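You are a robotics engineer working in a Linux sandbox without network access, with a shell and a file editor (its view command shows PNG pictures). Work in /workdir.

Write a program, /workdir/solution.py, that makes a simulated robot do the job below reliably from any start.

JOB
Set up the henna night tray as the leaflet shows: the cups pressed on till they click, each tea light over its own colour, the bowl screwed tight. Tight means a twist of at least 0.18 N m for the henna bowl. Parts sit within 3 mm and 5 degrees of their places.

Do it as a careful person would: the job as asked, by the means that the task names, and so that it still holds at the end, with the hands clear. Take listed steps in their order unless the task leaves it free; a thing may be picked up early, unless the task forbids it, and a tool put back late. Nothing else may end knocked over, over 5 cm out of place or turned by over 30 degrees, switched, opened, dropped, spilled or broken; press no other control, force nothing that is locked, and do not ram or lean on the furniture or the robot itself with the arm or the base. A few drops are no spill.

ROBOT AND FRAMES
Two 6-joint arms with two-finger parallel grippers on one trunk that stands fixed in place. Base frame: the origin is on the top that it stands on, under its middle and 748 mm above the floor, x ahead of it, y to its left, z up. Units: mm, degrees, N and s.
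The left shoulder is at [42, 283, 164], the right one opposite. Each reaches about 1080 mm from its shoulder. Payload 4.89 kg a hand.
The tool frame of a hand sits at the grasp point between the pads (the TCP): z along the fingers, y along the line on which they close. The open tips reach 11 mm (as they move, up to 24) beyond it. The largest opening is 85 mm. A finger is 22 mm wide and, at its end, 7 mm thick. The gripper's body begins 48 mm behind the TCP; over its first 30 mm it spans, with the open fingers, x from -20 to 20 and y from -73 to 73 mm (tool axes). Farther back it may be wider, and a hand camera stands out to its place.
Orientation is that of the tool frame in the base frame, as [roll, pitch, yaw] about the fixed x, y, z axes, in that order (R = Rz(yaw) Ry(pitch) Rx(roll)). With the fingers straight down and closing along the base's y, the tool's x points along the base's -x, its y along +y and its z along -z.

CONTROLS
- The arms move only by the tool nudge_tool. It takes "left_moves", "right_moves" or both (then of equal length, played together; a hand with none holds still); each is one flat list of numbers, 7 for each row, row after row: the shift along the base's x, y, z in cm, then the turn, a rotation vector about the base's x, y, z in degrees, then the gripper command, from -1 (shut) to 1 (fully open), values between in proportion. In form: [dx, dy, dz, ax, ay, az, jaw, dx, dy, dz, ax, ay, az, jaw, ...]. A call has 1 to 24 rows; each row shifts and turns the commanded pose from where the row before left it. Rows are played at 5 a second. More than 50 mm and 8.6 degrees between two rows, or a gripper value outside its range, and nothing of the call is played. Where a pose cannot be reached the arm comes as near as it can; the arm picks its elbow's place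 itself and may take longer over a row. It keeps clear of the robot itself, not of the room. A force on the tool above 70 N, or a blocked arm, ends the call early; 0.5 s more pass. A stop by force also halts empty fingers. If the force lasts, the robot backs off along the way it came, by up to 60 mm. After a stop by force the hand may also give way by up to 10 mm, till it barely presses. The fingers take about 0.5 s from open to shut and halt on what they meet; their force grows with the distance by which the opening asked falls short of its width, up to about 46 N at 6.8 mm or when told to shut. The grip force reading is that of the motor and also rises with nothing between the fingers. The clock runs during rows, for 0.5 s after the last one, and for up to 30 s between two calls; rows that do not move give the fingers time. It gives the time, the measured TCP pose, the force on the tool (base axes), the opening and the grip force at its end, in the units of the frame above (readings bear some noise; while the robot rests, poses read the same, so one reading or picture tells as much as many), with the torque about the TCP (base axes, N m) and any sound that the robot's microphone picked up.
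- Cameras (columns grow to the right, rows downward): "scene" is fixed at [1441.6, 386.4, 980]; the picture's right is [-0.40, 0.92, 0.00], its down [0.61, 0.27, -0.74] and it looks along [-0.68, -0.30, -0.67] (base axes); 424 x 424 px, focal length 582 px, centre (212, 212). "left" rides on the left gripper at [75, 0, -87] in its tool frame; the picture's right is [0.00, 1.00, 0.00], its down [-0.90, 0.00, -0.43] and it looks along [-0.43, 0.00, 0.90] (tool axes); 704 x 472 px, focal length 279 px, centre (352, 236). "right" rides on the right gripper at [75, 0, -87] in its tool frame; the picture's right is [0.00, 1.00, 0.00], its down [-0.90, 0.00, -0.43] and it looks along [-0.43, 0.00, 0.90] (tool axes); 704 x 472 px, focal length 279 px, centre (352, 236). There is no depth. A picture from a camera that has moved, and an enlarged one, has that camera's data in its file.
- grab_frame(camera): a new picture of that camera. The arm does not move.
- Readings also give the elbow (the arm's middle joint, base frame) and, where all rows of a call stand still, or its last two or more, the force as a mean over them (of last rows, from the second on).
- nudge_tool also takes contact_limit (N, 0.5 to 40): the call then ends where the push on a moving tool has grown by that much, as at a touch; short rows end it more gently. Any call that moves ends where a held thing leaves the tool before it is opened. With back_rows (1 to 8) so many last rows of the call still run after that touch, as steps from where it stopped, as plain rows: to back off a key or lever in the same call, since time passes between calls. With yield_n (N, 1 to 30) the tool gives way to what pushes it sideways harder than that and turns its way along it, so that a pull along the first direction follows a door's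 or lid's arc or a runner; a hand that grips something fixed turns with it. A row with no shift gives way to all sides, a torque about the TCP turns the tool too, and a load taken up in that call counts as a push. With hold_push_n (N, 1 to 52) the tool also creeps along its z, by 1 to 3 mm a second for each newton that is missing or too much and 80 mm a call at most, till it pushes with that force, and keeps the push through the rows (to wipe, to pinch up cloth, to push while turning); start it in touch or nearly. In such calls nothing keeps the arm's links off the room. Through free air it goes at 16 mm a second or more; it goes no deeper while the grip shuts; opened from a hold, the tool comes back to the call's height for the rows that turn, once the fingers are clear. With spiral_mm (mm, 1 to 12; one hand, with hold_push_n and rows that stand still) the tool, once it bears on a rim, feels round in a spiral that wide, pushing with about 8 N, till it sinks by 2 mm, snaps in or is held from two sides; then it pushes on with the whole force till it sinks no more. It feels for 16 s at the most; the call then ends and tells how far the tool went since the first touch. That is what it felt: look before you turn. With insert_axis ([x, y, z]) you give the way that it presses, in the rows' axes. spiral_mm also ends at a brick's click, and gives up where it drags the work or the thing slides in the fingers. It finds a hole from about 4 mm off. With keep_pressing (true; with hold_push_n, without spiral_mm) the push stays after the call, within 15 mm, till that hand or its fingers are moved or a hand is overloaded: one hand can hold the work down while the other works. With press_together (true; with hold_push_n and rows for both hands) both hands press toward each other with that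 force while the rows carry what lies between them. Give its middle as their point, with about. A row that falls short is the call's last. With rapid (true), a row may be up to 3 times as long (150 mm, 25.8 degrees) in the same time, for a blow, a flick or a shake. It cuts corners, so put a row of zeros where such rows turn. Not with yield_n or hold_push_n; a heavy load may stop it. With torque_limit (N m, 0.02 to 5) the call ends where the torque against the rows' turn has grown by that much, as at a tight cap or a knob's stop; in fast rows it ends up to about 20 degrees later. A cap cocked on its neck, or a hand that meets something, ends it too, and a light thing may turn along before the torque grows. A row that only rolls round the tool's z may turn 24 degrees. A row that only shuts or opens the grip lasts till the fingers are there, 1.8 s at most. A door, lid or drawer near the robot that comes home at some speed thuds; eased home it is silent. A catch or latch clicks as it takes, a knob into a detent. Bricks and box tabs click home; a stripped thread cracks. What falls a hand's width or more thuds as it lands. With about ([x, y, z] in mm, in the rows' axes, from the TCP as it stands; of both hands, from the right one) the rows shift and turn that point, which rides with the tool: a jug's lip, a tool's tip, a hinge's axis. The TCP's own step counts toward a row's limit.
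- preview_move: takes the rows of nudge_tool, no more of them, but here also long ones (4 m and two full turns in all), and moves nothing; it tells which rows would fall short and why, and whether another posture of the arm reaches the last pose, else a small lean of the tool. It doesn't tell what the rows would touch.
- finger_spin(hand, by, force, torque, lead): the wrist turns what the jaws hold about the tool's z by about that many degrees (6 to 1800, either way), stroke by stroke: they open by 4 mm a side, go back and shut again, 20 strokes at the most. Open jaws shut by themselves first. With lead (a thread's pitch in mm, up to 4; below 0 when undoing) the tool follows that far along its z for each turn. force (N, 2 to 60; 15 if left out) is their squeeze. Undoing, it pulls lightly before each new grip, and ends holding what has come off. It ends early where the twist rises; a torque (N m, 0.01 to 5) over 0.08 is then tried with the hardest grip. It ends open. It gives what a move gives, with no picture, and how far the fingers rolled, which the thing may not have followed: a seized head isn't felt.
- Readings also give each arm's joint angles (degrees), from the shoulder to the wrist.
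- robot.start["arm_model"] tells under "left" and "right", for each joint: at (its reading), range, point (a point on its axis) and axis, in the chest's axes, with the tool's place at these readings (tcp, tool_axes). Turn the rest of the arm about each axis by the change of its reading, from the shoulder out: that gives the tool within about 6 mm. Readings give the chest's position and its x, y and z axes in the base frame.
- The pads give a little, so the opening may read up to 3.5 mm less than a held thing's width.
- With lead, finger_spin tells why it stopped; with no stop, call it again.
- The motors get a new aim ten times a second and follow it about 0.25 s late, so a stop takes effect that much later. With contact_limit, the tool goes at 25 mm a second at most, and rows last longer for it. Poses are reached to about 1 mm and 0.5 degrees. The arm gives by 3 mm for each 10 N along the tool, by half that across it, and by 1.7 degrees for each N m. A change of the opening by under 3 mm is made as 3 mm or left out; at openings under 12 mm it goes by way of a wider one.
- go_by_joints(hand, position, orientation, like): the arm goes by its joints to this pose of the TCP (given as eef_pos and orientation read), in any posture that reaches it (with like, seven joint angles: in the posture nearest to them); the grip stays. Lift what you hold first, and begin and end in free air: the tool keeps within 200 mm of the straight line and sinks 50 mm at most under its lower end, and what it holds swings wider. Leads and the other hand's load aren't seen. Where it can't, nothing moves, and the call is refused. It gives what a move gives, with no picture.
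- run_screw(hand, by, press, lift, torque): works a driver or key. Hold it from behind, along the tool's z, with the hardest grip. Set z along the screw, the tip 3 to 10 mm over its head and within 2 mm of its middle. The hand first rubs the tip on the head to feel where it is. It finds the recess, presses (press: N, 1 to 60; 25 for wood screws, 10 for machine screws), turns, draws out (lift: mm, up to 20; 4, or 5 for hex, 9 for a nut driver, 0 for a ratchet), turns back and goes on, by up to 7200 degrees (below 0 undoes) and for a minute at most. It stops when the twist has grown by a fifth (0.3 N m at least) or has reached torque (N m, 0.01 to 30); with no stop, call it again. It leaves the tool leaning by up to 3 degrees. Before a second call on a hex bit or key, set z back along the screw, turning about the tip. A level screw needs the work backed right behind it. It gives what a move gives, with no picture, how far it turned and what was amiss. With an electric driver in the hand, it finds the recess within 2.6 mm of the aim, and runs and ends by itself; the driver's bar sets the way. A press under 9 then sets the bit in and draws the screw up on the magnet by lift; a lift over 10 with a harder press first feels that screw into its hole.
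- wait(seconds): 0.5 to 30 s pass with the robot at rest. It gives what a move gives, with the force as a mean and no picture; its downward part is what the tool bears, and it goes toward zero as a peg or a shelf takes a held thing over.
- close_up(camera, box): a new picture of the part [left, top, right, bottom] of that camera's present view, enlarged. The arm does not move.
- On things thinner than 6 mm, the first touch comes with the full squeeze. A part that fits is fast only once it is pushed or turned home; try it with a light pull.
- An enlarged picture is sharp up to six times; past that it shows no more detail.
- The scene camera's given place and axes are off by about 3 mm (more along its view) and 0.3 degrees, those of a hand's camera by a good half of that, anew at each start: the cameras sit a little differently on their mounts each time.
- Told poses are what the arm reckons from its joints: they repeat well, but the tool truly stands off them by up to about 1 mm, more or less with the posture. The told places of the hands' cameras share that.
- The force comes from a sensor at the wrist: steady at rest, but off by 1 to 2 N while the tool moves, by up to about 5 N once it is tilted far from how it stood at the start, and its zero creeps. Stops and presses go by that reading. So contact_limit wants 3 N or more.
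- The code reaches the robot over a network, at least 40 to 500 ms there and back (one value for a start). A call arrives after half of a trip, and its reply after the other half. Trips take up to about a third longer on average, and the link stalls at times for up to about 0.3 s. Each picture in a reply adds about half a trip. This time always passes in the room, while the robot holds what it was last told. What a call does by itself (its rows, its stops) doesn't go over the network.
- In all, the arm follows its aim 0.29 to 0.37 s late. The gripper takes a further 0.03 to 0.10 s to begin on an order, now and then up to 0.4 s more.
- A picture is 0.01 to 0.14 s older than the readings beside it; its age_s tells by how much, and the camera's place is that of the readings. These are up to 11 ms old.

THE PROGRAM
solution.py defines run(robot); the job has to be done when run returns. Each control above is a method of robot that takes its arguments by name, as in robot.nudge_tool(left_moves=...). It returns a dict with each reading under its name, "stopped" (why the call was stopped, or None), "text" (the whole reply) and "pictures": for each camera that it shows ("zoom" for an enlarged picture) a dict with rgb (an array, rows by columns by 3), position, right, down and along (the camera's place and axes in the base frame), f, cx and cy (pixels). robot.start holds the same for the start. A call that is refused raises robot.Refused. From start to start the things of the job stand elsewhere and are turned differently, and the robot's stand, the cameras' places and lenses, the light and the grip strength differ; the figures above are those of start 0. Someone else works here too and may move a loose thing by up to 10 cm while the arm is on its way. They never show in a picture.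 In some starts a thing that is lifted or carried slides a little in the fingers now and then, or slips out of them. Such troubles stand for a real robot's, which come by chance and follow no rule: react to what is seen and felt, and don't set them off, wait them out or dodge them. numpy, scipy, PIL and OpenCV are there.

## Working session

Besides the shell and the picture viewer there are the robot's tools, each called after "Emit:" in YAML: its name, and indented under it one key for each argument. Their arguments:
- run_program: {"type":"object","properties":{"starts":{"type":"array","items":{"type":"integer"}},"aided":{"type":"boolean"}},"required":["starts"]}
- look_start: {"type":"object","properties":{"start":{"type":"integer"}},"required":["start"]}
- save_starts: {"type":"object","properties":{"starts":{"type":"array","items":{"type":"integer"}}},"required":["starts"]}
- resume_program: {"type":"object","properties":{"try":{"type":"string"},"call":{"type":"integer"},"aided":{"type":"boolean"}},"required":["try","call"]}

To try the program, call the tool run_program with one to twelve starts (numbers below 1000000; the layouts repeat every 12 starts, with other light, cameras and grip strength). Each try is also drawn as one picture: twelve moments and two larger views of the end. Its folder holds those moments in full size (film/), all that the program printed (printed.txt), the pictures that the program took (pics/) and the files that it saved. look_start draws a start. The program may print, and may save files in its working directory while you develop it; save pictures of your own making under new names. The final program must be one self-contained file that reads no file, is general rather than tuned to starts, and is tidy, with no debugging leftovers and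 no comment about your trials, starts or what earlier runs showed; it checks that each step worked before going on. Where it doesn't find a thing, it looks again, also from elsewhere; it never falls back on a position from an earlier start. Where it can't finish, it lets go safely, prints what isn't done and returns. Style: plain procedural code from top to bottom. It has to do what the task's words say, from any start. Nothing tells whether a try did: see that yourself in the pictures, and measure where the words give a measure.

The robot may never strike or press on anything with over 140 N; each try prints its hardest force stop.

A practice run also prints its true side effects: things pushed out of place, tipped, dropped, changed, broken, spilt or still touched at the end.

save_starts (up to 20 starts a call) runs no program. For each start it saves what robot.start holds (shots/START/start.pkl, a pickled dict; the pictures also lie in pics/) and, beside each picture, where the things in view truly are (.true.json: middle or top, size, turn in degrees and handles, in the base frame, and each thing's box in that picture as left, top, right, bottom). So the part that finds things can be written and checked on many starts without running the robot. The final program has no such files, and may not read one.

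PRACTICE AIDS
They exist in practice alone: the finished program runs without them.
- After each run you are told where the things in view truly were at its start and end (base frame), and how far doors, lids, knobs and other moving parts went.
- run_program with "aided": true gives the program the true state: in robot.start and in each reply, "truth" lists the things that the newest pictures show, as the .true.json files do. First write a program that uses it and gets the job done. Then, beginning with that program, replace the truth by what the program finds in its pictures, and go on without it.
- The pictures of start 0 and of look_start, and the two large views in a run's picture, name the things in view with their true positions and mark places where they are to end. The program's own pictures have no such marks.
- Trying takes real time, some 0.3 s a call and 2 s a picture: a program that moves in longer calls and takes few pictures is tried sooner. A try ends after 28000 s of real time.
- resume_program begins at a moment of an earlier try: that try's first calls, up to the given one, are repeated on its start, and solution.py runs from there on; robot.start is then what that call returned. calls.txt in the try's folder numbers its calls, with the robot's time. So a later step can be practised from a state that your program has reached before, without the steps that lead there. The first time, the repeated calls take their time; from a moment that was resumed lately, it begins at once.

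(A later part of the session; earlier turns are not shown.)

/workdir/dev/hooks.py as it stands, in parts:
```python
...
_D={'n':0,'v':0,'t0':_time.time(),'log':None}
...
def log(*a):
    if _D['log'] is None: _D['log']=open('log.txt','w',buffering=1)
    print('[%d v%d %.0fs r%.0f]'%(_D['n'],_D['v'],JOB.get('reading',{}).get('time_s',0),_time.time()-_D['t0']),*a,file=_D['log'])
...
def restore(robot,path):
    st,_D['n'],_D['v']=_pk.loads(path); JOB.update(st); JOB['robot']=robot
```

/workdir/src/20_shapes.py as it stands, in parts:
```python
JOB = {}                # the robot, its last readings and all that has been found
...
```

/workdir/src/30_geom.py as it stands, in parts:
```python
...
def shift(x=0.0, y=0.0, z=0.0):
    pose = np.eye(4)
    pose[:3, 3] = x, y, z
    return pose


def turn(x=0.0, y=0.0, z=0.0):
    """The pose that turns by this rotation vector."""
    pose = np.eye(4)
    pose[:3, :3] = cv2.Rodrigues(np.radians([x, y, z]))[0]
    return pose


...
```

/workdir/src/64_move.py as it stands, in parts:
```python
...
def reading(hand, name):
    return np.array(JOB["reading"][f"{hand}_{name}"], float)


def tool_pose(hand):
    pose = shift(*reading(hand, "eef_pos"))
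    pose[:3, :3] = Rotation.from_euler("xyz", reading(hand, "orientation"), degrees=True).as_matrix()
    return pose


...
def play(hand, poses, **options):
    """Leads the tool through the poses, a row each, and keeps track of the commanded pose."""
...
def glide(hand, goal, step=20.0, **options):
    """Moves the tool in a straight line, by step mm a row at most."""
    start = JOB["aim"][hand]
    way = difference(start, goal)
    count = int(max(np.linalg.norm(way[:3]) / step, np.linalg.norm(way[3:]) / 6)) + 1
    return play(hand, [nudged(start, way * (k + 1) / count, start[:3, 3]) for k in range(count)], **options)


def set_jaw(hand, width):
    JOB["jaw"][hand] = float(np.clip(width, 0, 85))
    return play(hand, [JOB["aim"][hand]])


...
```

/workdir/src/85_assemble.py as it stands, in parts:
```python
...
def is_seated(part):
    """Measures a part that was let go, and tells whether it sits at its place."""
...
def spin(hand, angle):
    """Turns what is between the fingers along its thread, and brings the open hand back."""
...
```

View /workdir/runs/018_start25/film.png

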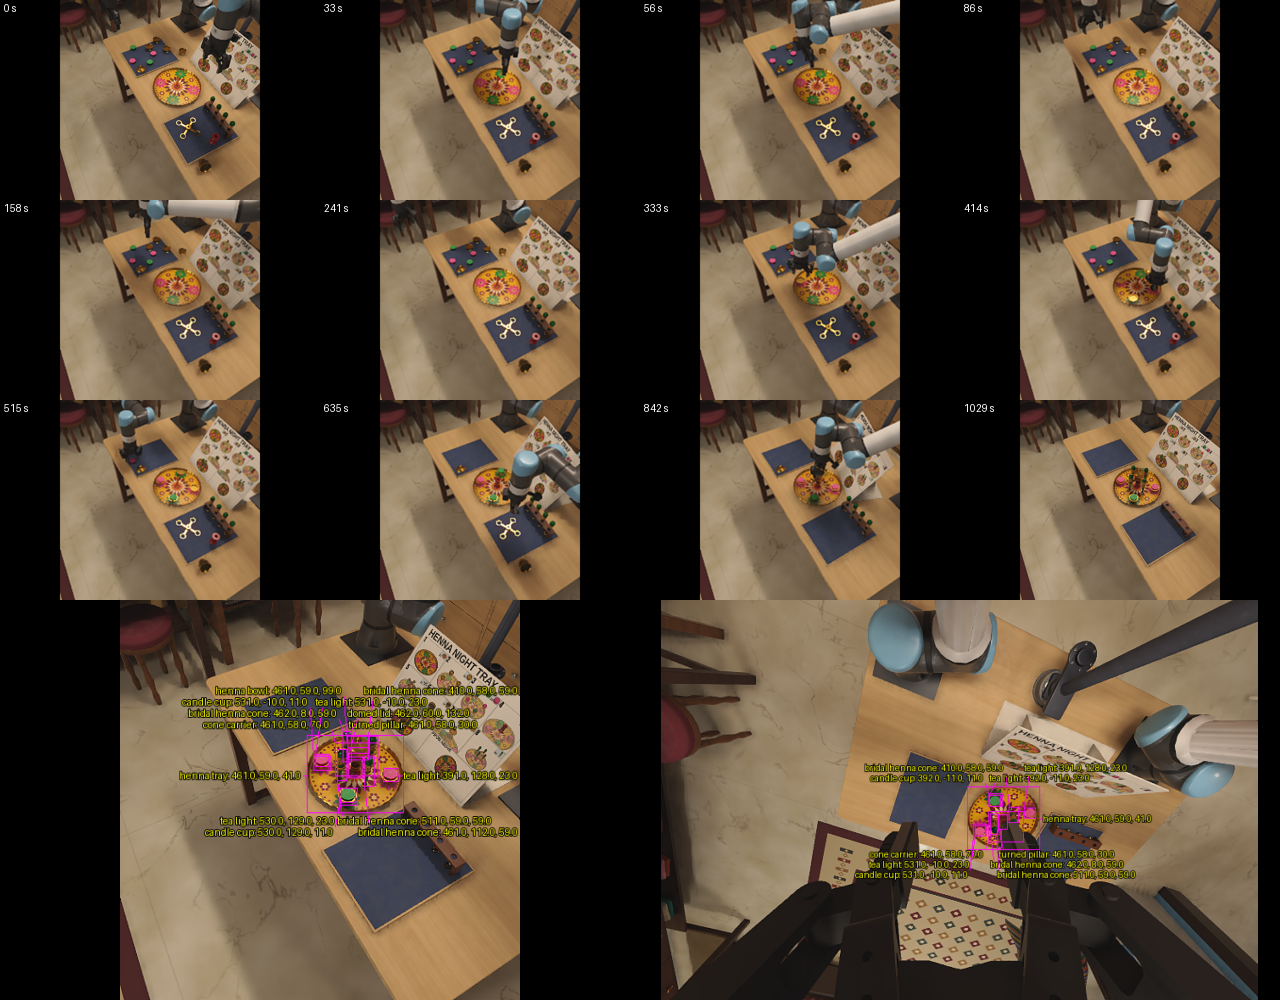

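```bash
cd /workdir && ./lg 18 25 0 110 150 | grep -v -E "  [lr] |fit_tray|spot_tray|= overlook" | head -60; cat > /tmp/e.py <<'E'
def run(robot):
    restore(robot,CK); _D['n']=321; JOB['reading']=robot.start; h='left'; JOB['aim'][h]=tool_pose(h); JOB['jaw'][h]=73
    part=[p for p in JOB['parts'] if p['kind']=='bowl'][0]
    spin(h,400)
    set_jaw(h,0)
    glide(h,shift(z=-2.5)@JOB['aim'][h],1.5)
    def go(step,until,n,dz=0):
        for k in range(n):
            r=play(h,[shift(z=dz)@JOB['aim'][h]@turn(z=step)]*2); m=reading(h,'moment')[2]
            log('M',step,reading(h,'orientation')[2],m,reading(h,'contact_force')[2],r.get('heard',''))
            if until(m) or r.get('heard'): break
    go(4,lambda m:m>.12,20)
    go(1,lambda m:m>.3,20)
    go(-1,lambda m:False,6)
    go(1,lambda m:m>.5,20)
    glide(h,shift(z=-4)@JOB['aim'][h],1.5)
    go(1.5,lambda m:m>2.5,25,-.1)
    set_jaw(h,73)
    glide(h,shift(z=40)@JOB['aim'][h],12)
    is_seated(part)
E
./rs 18 25 11 0 11 /tmp/e.py
```

```text
[5 v3] > calibrate_hand (right)
[14 v7] = calibrate (right,((v4,[461.1,60.5,1.3] t0.0/-48 y-90.6),(v5,[459.7,58.5,1.1] t0.0/-24 y-90.6),(v6,[461.6,54.9,0.0] t0.0/64 y-90.5),(v7,[464.
[17 v8] = calibrate (scene,((v8,[458.8,49.0,-0.3] t0.0/103 y-90.9))) -> None  
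[18 v9] > calibrate_hand (left)
[26 v13] = calibrate (left,((v10,[460.3,61.1,0.4] t0.0/-80 y-90.4),(v11,[458.9,58.9,-0.5] t0.0/-49 y-90.3),(v12,[460.3,56.8,0.1] t0.0/-53 y-90.4),(v13
[26 v13] > overlook ([529.7,346.94,-2.04],230)
[32 v16] > overlook ([484.97,-231.61,-2.04],230)
[38 v19] = take_stock ((((v14,v15,v16),[529.7,346.94,-2.04],260),((v17,v18,v19),[484.97,-231.61,-2.04],260))) -> ([603.91,496.15,17.06],[606.79,496.95
[38 v19] > seek (cup,([603.91,496.15,17.06],[606.79,496.95,25.23],[263.0,230.45,18.74]))
[38 v19] > overlook ([603.91,496.15,14.6],90,180)
[39 v20] = take_stock ((((v20),[603.91,496.15,14.6],90))) -> ([604.02,495.96,17.29],[606.09,496.69,23.39],[607.75,511.95,18.5],[604.46,508.22,18.83],[
[39 v20] > overlook ([263.0,230.45,14.6],90,180)
[44 v23] = take_stock ((((v21,v22,v23),[263.0,230.45,14.6],90))) -> ([257.19,230.73,19.91],[259.78,224.49,18.11],[273.63,226.35,20.72],[256.98,216.61,
[44 v23] > overlook ([484.97,-231.61,14.6],170,180)
[50 v26] = take_stock ((((v24,v25,v26),[484.97,-231.61,14.6],170))) -> ()  
[50 v26] > overlook ([529.7,346.94,14.6],170,180)
[57 v29] = take_stock ((((v27,v28,v29),[529.7,346.94,14.6],170))) -> ()  
[57 v29] > overlook ([694.97,-231.61,14.6],170,180)
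[63 v32] = take_stock ((((v30,v31,v32),[694.97,-231.61,14.6],170))) -> ([845.43,-400.15,14.29],[860.76,-400.27,14.33],[857.03,-365.99,21.27],[860.44,-
[63 v32] > overlook ([845.43,-400.15,14.6],90,180)
[69 v35] = take_stock ((((v33,v34,v35),[845.43,-400.15,14.6],90))) -> ()  
[69 v35] > overlook ([589.97,-49.75,14.6],170,180)
[75 v38] = take_stock ((((v36,v37,v38),[589.97,-49.75,14.6],170))) -> ([441.93,24.4,14.19],[485.8,78.98,17.6],[452.47,16.48,12.49],[471.23,28.8,14.07]
[75 v38] > overlook ([441.93,24.4,14.6],90,180)
[80 v41] = take_stock ((((v39,v40,v41),[441.93,24.4,14.6],90))) -> ()  
[80 v41] > overlook ([379.97,-49.75,14.6],170,180)
[86 v44] = take_stock ((((v42,v43,v44),[379.97,-49.75,14.6],170))) -> ()  
[86 v44] > seek (bowl,([603.91,496.15,17.06],[606.79,496.95,25.23],[263.0,230.45,18.74]))
[86 v44] <light pink loose [601.5,-237.3,2.6] t0.1/-171 y0.0> 1.6327306381455378
[86 v44] <light green loose [546.3,-345.8,2.7] t0.0/-90 y-0.0> 1.6012374853986677
[86 v44] <light pink loose [457.6,-231.6,2.8] t0.0/80 y0.0> 1.5730669065226497
[86 v44] <light green loose [513.2,-175.5,2.4] t0.1/-88 y-0.0> 1.570340980495187
[86 v44] <pillar red loose [492.7,427.8,1.4] t0.1/89 y0.0> 1.4539523395818206
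[86 v44] <carrier  loose [557.4,309.5,0.8] t0.1/121 y27.3> 1.449674481023798
[86 v44] <cup  loose [454.8,-292.5,2.5] t0.1/53 y0.0> 1.328956871892935
[86 v44] <lid  loose [585.6,-155.2,2.5] t0.0/-112 y0.0> 1.2553685518234867
[86 v44] <cup  loose [365.0,-220.6,2.5] t0.1/40 y0.0> 1.245631251925765
[86 v44] <cone green loose [410.5,374.2,2.9] t1.1/114 y-0.0> 1.208529815996213
[86 v44] <cup  loose [378.4,-332.7,2.2] t0.0/-119 y-0.0> 1.197114774090243
[86 v44] <cone green loose [406.9,324.8,3.9] t0.9/56 y-0.0> 1.1878075514506503
[86 v44] <cone green loose [412.5,424.7,3.2] t0.9/108 y0.0> 1.1352674943704677
[86 v44] <cone green loose [407.3,276.0,3.4] t0.9/164 y0.0> 0.9657320938766001
[86 v44] <bowl  loose [598.8,479.8,6.9] t60.0/73 y75.0> 1.1478863057825102
[86 v44] <cup  loose [282.1,-159.5,-6.1] t0.1/-75 y-0.0> 1.2847113937158765
[86 v44] CHECKPOINT 0 call 86
[86 v44] > seek (cup)
[86 v44] = choose_grasp (cup,[69.3,69.3,0.0] t0.0/0 y0.0) -> (left,[-0.0,-0.0,34.0] t180.0/90 y120.0,None)  
[86 v44] > pick (cup,left,[-0.0,-0.0,34.0] t180.0/90 y120.0)
[89 v45] = measure (cup,left) -> 0.77 borne 0.90 
[91 v46] = measure (cup,left) -> 0.32 borne 0.87 
[93 v46] > line_up (cup,[69.3,69.3,0.0] t0.0/0 y0.0)
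[95 v47] = measure_tray (v47) -> None borne 0.66 [461.7,58.5,0.6] t0.0/-25 y-90.7
[95 v47] = measure_grip (cup,v47) -> None borne 0.89 [0.5,-0.1,40.9] t179.7/-169 y119.9
[98 v47] LOWER [-0.5  -0.21  0.6 ]
[98 v47] > let_go (left,set)
[101 v48] = measure_tray (v48) -> None borne 0.87 [461.5,58.6,0.3] t0.0/-25 y-90.7
[101 v48] SEAT cup [-0.26 -0.22  0.49] 0.14951151505718335 0.903954802259887
[101 v48] > press_cup (<cup  set [530.2,-11.8,0.8] t0.1/-22 y104.3>)
[108 v48] CHECKPOINT 1 call 108
[108 v48] > seek (cup)
runs/018_start25 call 331
1936 solution.py
```

Emit:
resume_program:
  try: "018_start25"
  call: 321

```text
start 25: the program ran to its end; ended at 922 s after 76 calls; force stops 0; side effects: none; picture: runs/019_start25/film.png
truly, at the start (base frame, mm): henna tray middle [463.0, 58.0, 41.0], turned 89.0 degrees; turned pillar middle [493.0, 428.0, 33.0], turned 88.0 degrees; cone carrier middle [558.0, 310.0, 11.0], turned 118.0 degrees; domed lid middle [586.0, -155.0, 21.0], turned 89.0 degrees; bridal henna cone middle [407.0, 277.0, 62.0], turned 88.0 degrees; tea light middle [458.0, -232.0, 10.0], turned 89.0 degrees; bridal henna cone middle [409.0, 327.0, 62.0], turned 88.0 degrees; tea light middle [547.0, -346.0, 10.0], turned -152.0 degrees; bridal henna cone middle [411.0, 377.0, 62.0], turned 88.0 degrees; tea light middle [602.0, -237.0, 10.0], turned 154.0 degrees; bridal henna cone middle [413.0, 427.0, 62.0], turned 88.0 degrees; tea light middle [514.0, -175.0, 10.0], turned 174.0 degrees; henna bowl middle [603.0, 496.0, 17.0], turned 175.0 degrees; candle cup middle [379.0, -333.0, 14.0], turned -1.0 degrees; candle cup middle [365.0, -221.0, 14.0], turned 107.0 degrees; candle cup middle [283.0, -160.0, 6.0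], turned 65.0 degrees
truly, at the end (base frame, mm): henna tray middle [462.0, 59.0, 41.0], turned 84.0 degrees; turned pillar middle [462.0, 59.0, 30.0], turned 37.0 degrees; cone carrier middle [461.0, 59.0, 70.0], turned 83.0 degrees; domed lid middle [586.0, -155.0, 21.0], turned 89.0 degrees; bridal henna cone middle [419.0, 267.0, 62.0], turned 90.0 degrees; tea light middle [523.0, -17.0, 23.0], turned 113.0 degrees; bridal henna cone middle [419.0, 317.0, 62.0], turned 90.0 degrees; tea light middle [385.0, -2.0, 23.0], turned 172.0 degrees; bridal henna cone middle [419.0, 367.0, 62.0], turned 90.0 degrees; tea light middle [400.0, 136.0, 23.0], turned 118.0 degrees; bridal henna cone middle [419.0, 417.0, 62.0], turned 90.0 degrees; tea light middle [538.0, 121.0, 23.0], turned -102.0 degrees; henna bowl middle [462.0, 59.0, 99.0], turned 70.0 degrees; candle cup middle [385.0, -2.0, 11.0], turned 7.0 degrees; candle cup middle [523.0, -17.0, 11.0], turned -157.0 degrees; candle cup middle [539.0, 121.0, 11.0], turned -2.0 degrees
```

```bash
cd /workdir && ./lg 19 25 0 576 200 | grep -E " M |tray|SEAT|finger" | sed 's/^\[[^]]*\]//; s/ M //' | tr '\n' '|'
```

```text
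    . finger l 0 {by: 400,force: 25,torque: 0.15,lead: 1.0} [460.0,59.4,124.8] [-179.8,-0.5,112.4] F [-1.1,-0.1,0.7] Mz -0.01 w 68.5 0.0 [fingers rolled: 400.0,strokes: 4]|4 148.3 0.01 7.5 |4 144.2 0.03 7.7 |4 140.4 0.01 8.4 |4 136.3 -0.02 9.5 |4 132.3 -0.01 9.0 |4 128.1 0.02 5.7 |4 124.3 -0.02 3.8 |4 120.1 -0.04 7.6 |4 116.3 -0.01 7.3 |4 112.1 -0.06 6.6 |4 108.5 0.13 5.2 |1 107.4 0.13 3.1 |1 106.4 -0.07 6.8 |1 105.6 0.14 3.2 |1 104.6 0.18 5.5 |1 103.3 0.19 7.6 |1 102.5 0.21 3.1 |1 101.8 0.22 4.3 |1 100.6 0.26 4.9 |1 99.5 0.3 5.7 |1 98.8 0.07 9.2 |1 97.5 0.34 2.6 |-1 97.7 -0.29 9.6 |-1 98.9 -0.27 7.1 |-1 99.8 0.02 3.2 |-1 100.7 -0.23 8.1 |-1 101.9 -0.22 8.5 |-1 102.6 -0.22 8.2 |1 102.6 0.17 8.9 |1 101.6 0.2 7.4 |1 100.7 0.24 5.3 |1 99.6 0.28 6.8 |1 98.7 0.12 7.9 |1 97.7 0.07 9.6 |1 96.7 0.26 5.1 |1 95.6 0.19 9.3 |1 95.0 0.28 6.1 |1 93.8 0.44 2.1 |1 92.9 0.46 4.7 |1 92.0 0.42 6.3 |1 91.1 0.51 6.2 |1.5 89.7 0.38 16.3 |1.5 88.2 0.62 13.6 |1.5 86.6 0.54 14.9 |1.5 85.4 0.75 13.5 |1.5 84.1 0.74 16.2 |1.5 82.0 0.39 13.4 |1.5 80.5 0.5 11.3 |1.5 78.8 0.16 15.8 |1.5 77.0 0.05 13.7 |1.5 75.7 0.11 11.4 |1.5 74.4 0.4 11.8 |1.5 73.3 0.55 11.5 |1.5 72.1 0.69 11.5 |1.5 70.5 0.84 9.2 |1.5 69.3 0.83 11.1 |1.5 67.6 0.82 11.5 |1.5 66.5 0.96 10.7 |1.5 64.9 0.84 10.6 |1.5 63.3 0.9 12.7 |1.5 61.8 0.85 9.0 |1.5 60.3 0.97 11.0 |1.5 58.8 0.89 9.4 |1.5 57.2 0.84 6.6 |1.5 55.9 0.76 5.9 |1.5 54.3 0.87 11.1 | = spot_tray (v106,[459.74,59.84,-0.43],280) -> ([455.7,55.8,-0.4] t0.0/0 y-95.0,0.58) borne 0.41 | = fit_tray (v106,[455.7,55.8,-0.4] t0.0/0 y-95.0) -> ([460.3,60.2,0.0] t0.0/0 y-96.6,0.88)  | = measure_tray (v105) -> None  [460.3,60.2,0.0] t0.0/0 y-96.6| SEAT bowl [ 0.29 -0.2  -0.58] 0.3471808030829495 0.8957345971563981|
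```

```bash
cd /workdir && ls && wc -l src/*.py dev/*.py && cat mk rs sm lg && cat dev/exp_main.py dev/hooks.py
```

```text
dev
lg
mk
mont.py
par
pics
plan
py
rs
runs
shots
sm
solution.py
src
start0
tr.py
    17 src/10_head.py
    36 src/20_shapes.py
    65 src/30_geom.py
   109 src/40_outline.py
   128 src/50_vision.py
    56 src/60_arm.py
   114 src/62_room.py
   188 src/64_move.py
    60 src/66_look.py
   211 src/70_survey.py
   203 src/72_search.py
   262 src/80_handle.py
   110 src/82_leaflet.py
   222 src/85_assemble.py
    61 src/90_run.py
    48 dev/base.py
     9 dev/exp_leaf.py
    17 dev/exp_main.py
    10 dev/exp_survey.py
    54 dev/hooks.py
    13 dev/pk.py
    10 dev/sub.py
    48 dev/t_plan.py
    16 dev/t_stock.py
    28 dev/v0.py
    56 dev/vz.py
  2151 total
#!/bin/bash
cd /workdir; cat src/*.py "$@" > solution.py; python3 -c "import ast;ast.parse(open('solution.py').read())" && python3 -c "import solution" && wc -l solution.py
#!/bin/bash
# rs RUN START CKNAME FROM TO [extra files]  -> builds a resuming solution
cd /workdir; d=$(ls -d runs/$(printf %03d $1)_start$2*); python3 - <<P
import pickle
b=open('$d/ck_$3.pk','rb').read(); open('/tmp/ck.py','w').write('CK=%r\nFROM=$4\nTO=$5\n'%b); print('$d call',pickle.loads(b)[1])
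P
shift 5; ./mk dev/hooks.py dev/exp_main.py /tmp/ck.py "$@"
#!/bin/bash
# sm RUN : one-glance summary of each try
for d in /workdir/runs/$(printf %03d $1)_start*; do echo "== $(basename $d) $(tail -1 $d/calls.txt)"; grep -E '!!|> make_room|> put_down|> set_aside|END|thud|crack|out of reach|blocked|Error' $d/log.txt | sed -E 's/ [0-9]+s r[0-9]+\]/]/; s/Setback//; s/, /,/g' | cut -c1-${2:-170} | head -${3:-14}; done
#!/bin/bash
# lg RUN START FROMCALL TOCALL
f=$(ls -d /workdir/runs/$(printf %03d $1)_start$2*)/log.txt
awk -v a=$3 -v b=$4 '{n=substr($1,2)+0} !/^\[/{n=m} {m=n} n>=a&&n<=b' $f | sed -E 's/ [0-9]+s r[0-9]+\]/]/; s/   \. nudge_//; s/contact_limit/cl/; s/, /,/g; s/stopped in row/row/; s/\(<([a-z]+) +[a-z]* ?(held|loose)[^>]*>/(\1/' | tr -d "'" | cut -c1-${5:-260}

_persist=persist
def persist(action,*a):
    if 'CK' in globals() and (action.__name__ in('get_bearings','survey') or action.__name__=='carry_out' and not FROM<=a[0]<TO): return True
    r=_persist(action,*a)
    if action.__name__=='survey':
        for p in JOB['parts']: log(_short(p),p['merit'])
    if r and action.__name__ in('survey','carry_out'): checkpoint(str(a[0]+1) if a else '0')
    return r
_begin=begin
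def begin(robot):
    restore(robot,CK) if 'CK' in globals() else _begin(robot)
_run=run
def run(robot):
    try: _run(robot)
    except Exception as e: log(_tb.format_exc()); raise
    log('END leaflet',difference(JOB['leaflet home'],JOB['leaflet']))

# ======== dev hooks
import pickle as _pk, time as _time, sys as _sys, traceback as _tb
_D={'n':0,'v':0,'t0':_time.time(),'log':None}
np.set_printoptions(suppress=True,linewidth=200,precision=2)
def pp(pose): return '%s t%.1f/%.0f y%.1f'%(pose[:3,3].round(1).tolist(),tilt_of(pose),bearing(pose[:3,2]),bearing(pose[:3,0]))
def log(*a):
    if _D['log'] is None: _D['log']=open('log.txt','w',buffering=1)
    print('[%d v%d %.0fs r%.0f]'%(_D['n'],_D['v'],JOB.get('reading',{}).get('time_s',0),_time.time()-_D['t0']),*a,file=_D['log'])
def _short(x):
    if isinstance(x,np.ndarray): return pp(x) if x.shape==(4,4) else (str(x.round(2).tolist()) if x.size<9 else 'arr')
    if isinstance(x,dict): return ('v%d'%x.get('id',-1) if 'rgb' in x else '<%s %s %s %s>'%(x['kind'],x.get('colour') or '',x.get('state'),pp(x['pose'])) if 'kind' in x else 'reply' if 'text' in x else '{'+', '.join(f'{k}:{_short(v)}' for k,v in list(x.items())[:8])+'}')
    if isinstance(x,(list,tuple)): return '('+', '.join(map(_short,x[:8]))+')'
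    if isinstance(x,(float,np.floating)): return '%.2f'%x
    if callable(x): return x.__name__
    return str(x)
def _state(): return {k:v for k,v in JOB.items() if k not in('robot',)}
_command=command
def command(control,**kw):
    _D['n']+=1
    r=_command(control,**kw)
    if 'left_eef_pos' in r:
        h=kw.get('hand') or ('left' if 'left_moves' in kw else 'right' if 'right_moves' in kw else _D.get('h','left')); _D['h']=h
        extra=[l[:230] for l in r['text'].split('\n') if not l.startswith(('time_s','left_','right_','chest','left joints','right joints'))]
        extra=[l.replace('the force on the tool changed by as much as was asked','TOUCH').replace("; the commanded pose now lies on the row's line, as far along as the tool got",'') for l in extra]
        log('   .',control[:6],h[0],len(kw.get(h+'_moves',[]))//7,{k:v for k,v in kw.items() if 'moves' not in k and k!='hand'} or '',r[h+'_eef_pos'],r[h+'_orientation'],'F',r[h+'_contact_force'],'Mz',r[h+'_moment'][2],'w',r[h+'_width'],r[h+'_finger_force'],extra or '')
    return r
_look=look
def look(*a,**kw):
    v=_look(*a,**kw); _D['v']+=1; v['id']=_D['v']
    d={k:x for k,x in v.items() if k not in('slopes','rgb','clear')}
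    d['png']=cv2.imencode('.png',v['rgb'])[1]; d['cpng']=cv2.imencode('.png',v['clear'])[1]; d['job']=_state(); d['call']=_D['n']
    _pk.dump(d,open('v%03d.pk'%_D['v'],'wb'))
    return v
def _wrap(name):
    f=globals().get(name)
    if f is None: return
    def g(*a,**kw):
        if name in _ENTER: log('>',name,_short(a))
        try: r=f(*a,**kw)
        except Exception as e:
            if not getattr(e,'_logged',0): log('!!',name,repr(e), '' if isinstance(e,Setback) else _tb.format_exc()); e._logged=1
            raise
        if r is not None or name not in _ENTER: log('=',name,_short(a),'->',_short(r),('borne %.2f'%JOB.pop('borne') if 'borne' in JOB else ''),pp(JOB['tray']) if name=='measure_tray' else pp(a[0]['grip']) if name=='measure_grip' else '')
        return r
    g.__name__=name
    globals()[name]=g
_ENTER='make_room put_leaflet_back put_down line_up back_off calibrate_hand overlook pick set_aside mount_part press_cup screw_bowl seek let_go put_back'.split()
for _n in _ENTER+'spot_tray fit_tray calibrate travel_ choose_grasp measure measure_grip measure_tray seat_error take_stock measure_leaflet tighten'.split(): _wrap(_n)

def checkpoint(name):
    _pk.dump((_state(),_D['n'],_D['v']),open('ck_%s.pk'%name,'wb')); log('CHECKPOINT',name,'call',_D['n'])
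def restore(robot,path):
    st,_D['n'],_D['v']=_pk.loads(path); JOB.update(st); JOB['robot']=robot
```

```bash
cd /workdir && cat src/10_head.py src/20_shapes.py src/30_geom.py
```

```text
"""Sets up the henna night tray in the leaflet's order: cups, tea lights, pillar, cone
carrier, bowl, lid, cones.

Things are found by laying their known outlines on the edges in the pictures. The painted
pattern of the tray calibrates the cameras. Lengths are in mm and angles in degrees; a pose
is a 4 x 4 matrix, and a part's origin is the middle of its foot, with z along its axis.
"""
import functools
import itertools

import cv2
import numpy as np
from scipy import ndimage
from scipy.optimize import least_squares
from scipy.spatial.distance import cdist
from scipy.spatial.transform import Rotation

JOB = {}                # the robot, its last readings and all that has been found

# ---------------------------------------------------------------- the things

FLOOR = 5.4             # the tray's painted floor, over the table
MAT = 8.0               # the mats' tops, over the table
TRAY_RADIUS, PEG_RING, SOCKET_RING = 136.0, 98.0, 52.0
ROD_TOP = 88.6          # over the tray's floor
CUP_FLOOR = 14.5
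LEAFLET_WIDTH, LEAFLET_HEIGHT, LEAFLET_FOOT, LEAFLET_SLOPE = 420.0, 297.0, 196.0, 60.0
COUNTS = {"cup": 4, "light": 4, "pillar": 1, "carrier": 1, "bowl": 1, "lid": 1, "cone": 4}

# Half sections (radius, height), from the axis at the foot round to the axis at the top.
CONE_HEAD = [(9.05, 74), (9.25, 76.6), (9.4, 78.6), (10.95, 96.6), (11.1, 98.6), (11.4, 102),
             (11.5, 110.5), (7, 120)]
SECTIONS = {
    "cup": [(3.9, 7), (3.9, 0), (16, 0), (16, 2), (10, 5), (12, 8), (23.5, 13), (23.5, 22),
            (24.5, 24), (21, 24), (19.8, 22.5), (19.8, CUP_FLOOR)],
    "light": [(18, 0), (19, 1), (19, 15.5)],
    "pillar": [(7.3, 8), (7.3, 0), (17, 0), (17, 3), (11, 7), (9.5, 14), (9.5, 18), (13, 21),
               (13, 41), (9.5, 44), (9.5, 48), (11, 55), (17, 59), (17, 62), (7.3, 62), (7.3, 54)],
    "carrier": [(14, 0), (14, 17.3), (13.5, 18)],
    "bowl": [(16, 0), (16, 2), (9, 6), (9, 11), (22, 15), (27, 22), (27, 38), (28.5, 40),
             (25.4, 40), (24, 38), (24, 29.3)],
    "lid": [(23.5, 0), (23.5, 5.5), (28.5, 5.5), (28.5, 7.5), (20, 14), (6, 22), (7.5, 23.5),
            (7.5, 32), (1, 38)],
    "cone": [(1.8, 0), (4.6, 25)] + CONE_HEAD,
    "cone head": [(7.7, 60)] + CONE_HEAD,
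    "tray": [(6, 0), (6, ROD_TOP)],
    "leaflet": [(0, 0), (0, 1)],
}
# The corners of each section that show as circles.
CREASES = {"cup": (1, 2, 6, 8, 9), "light": (1, 2), "pillar": (1, 2, 13, 14), "carrier": (2,),
           "bowl": (0, 5, 7, 8), "lid": (0, 3, 6, 7), "cone": (0, 2, 3, 4, 5, 6, 7, 9),
           "cone head": (1, 2, 3, 4, 5, 6, 8), "tray": (), "leaflet": ()}


# ---------------------------------------------------------------- geometry

UP = np.array([0.0, 0.0, 1.0])


def unit(vectors):
    return vectors / np.maximum(np.linalg.norm(vectors, axis=-1, keepdims=True), 1e-9)


def shift(x=0.0, y=0.0, z=0.0):
    pose = np.eye(4)
    pose[:3, 3] = x, y, z
    return pose


def turn(x=0.0, y=0.0, z=0.0):
    """The pose that turns by this rotation vector."""
    pose = np.eye(4)
    pose[:3, :3] = cv2.Rodrigues(np.radians([x, y, z]))[0]
    return pose


def placed(position, pose):
    """The pose's orientation at another position."""
    pose = pose.copy()
    pose[:3, 3] = position
    return pose


def apply(pose, points):
    return np.asarray(points, float) @ pose[:3, :3].T + pose[:3, 3]


def nudged(pose, step, pivot):
    """The pose shifted by step[:3] and turned about the pivot by step[3:]."""
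    return shift(*(pivot + step[:3])) @ turn(*step[3:]) @ shift(*-pivot) @ pose


def difference(start, goal):
    """The shift and the rotation vector that lead from one pose to another."""
    spin = Rotation.from_matrix(goal[:3, :3] @ start[:3, :3].T).as_rotvec(degrees=True)
    return np.r_[goal[:3, 3] - start[:3, 3], spin]


def bearing(vector):
    return np.degrees(np.arctan2(vector[1], vector[0]))


def heading(angle):
    return turn(z=angle)[:3, 0]


def tilt_of(pose):
    return np.degrees(np.arccos(np.clip(pose[2, 2], -1, 1)))


def wrapped(angle, period=360):
    return (angle + period / 2) % period - period / 2


def apart(a, b):
    """The distance of two points as seen from above."""
    return np.hypot(a[0] - b[0], a[1] - b[1])
```

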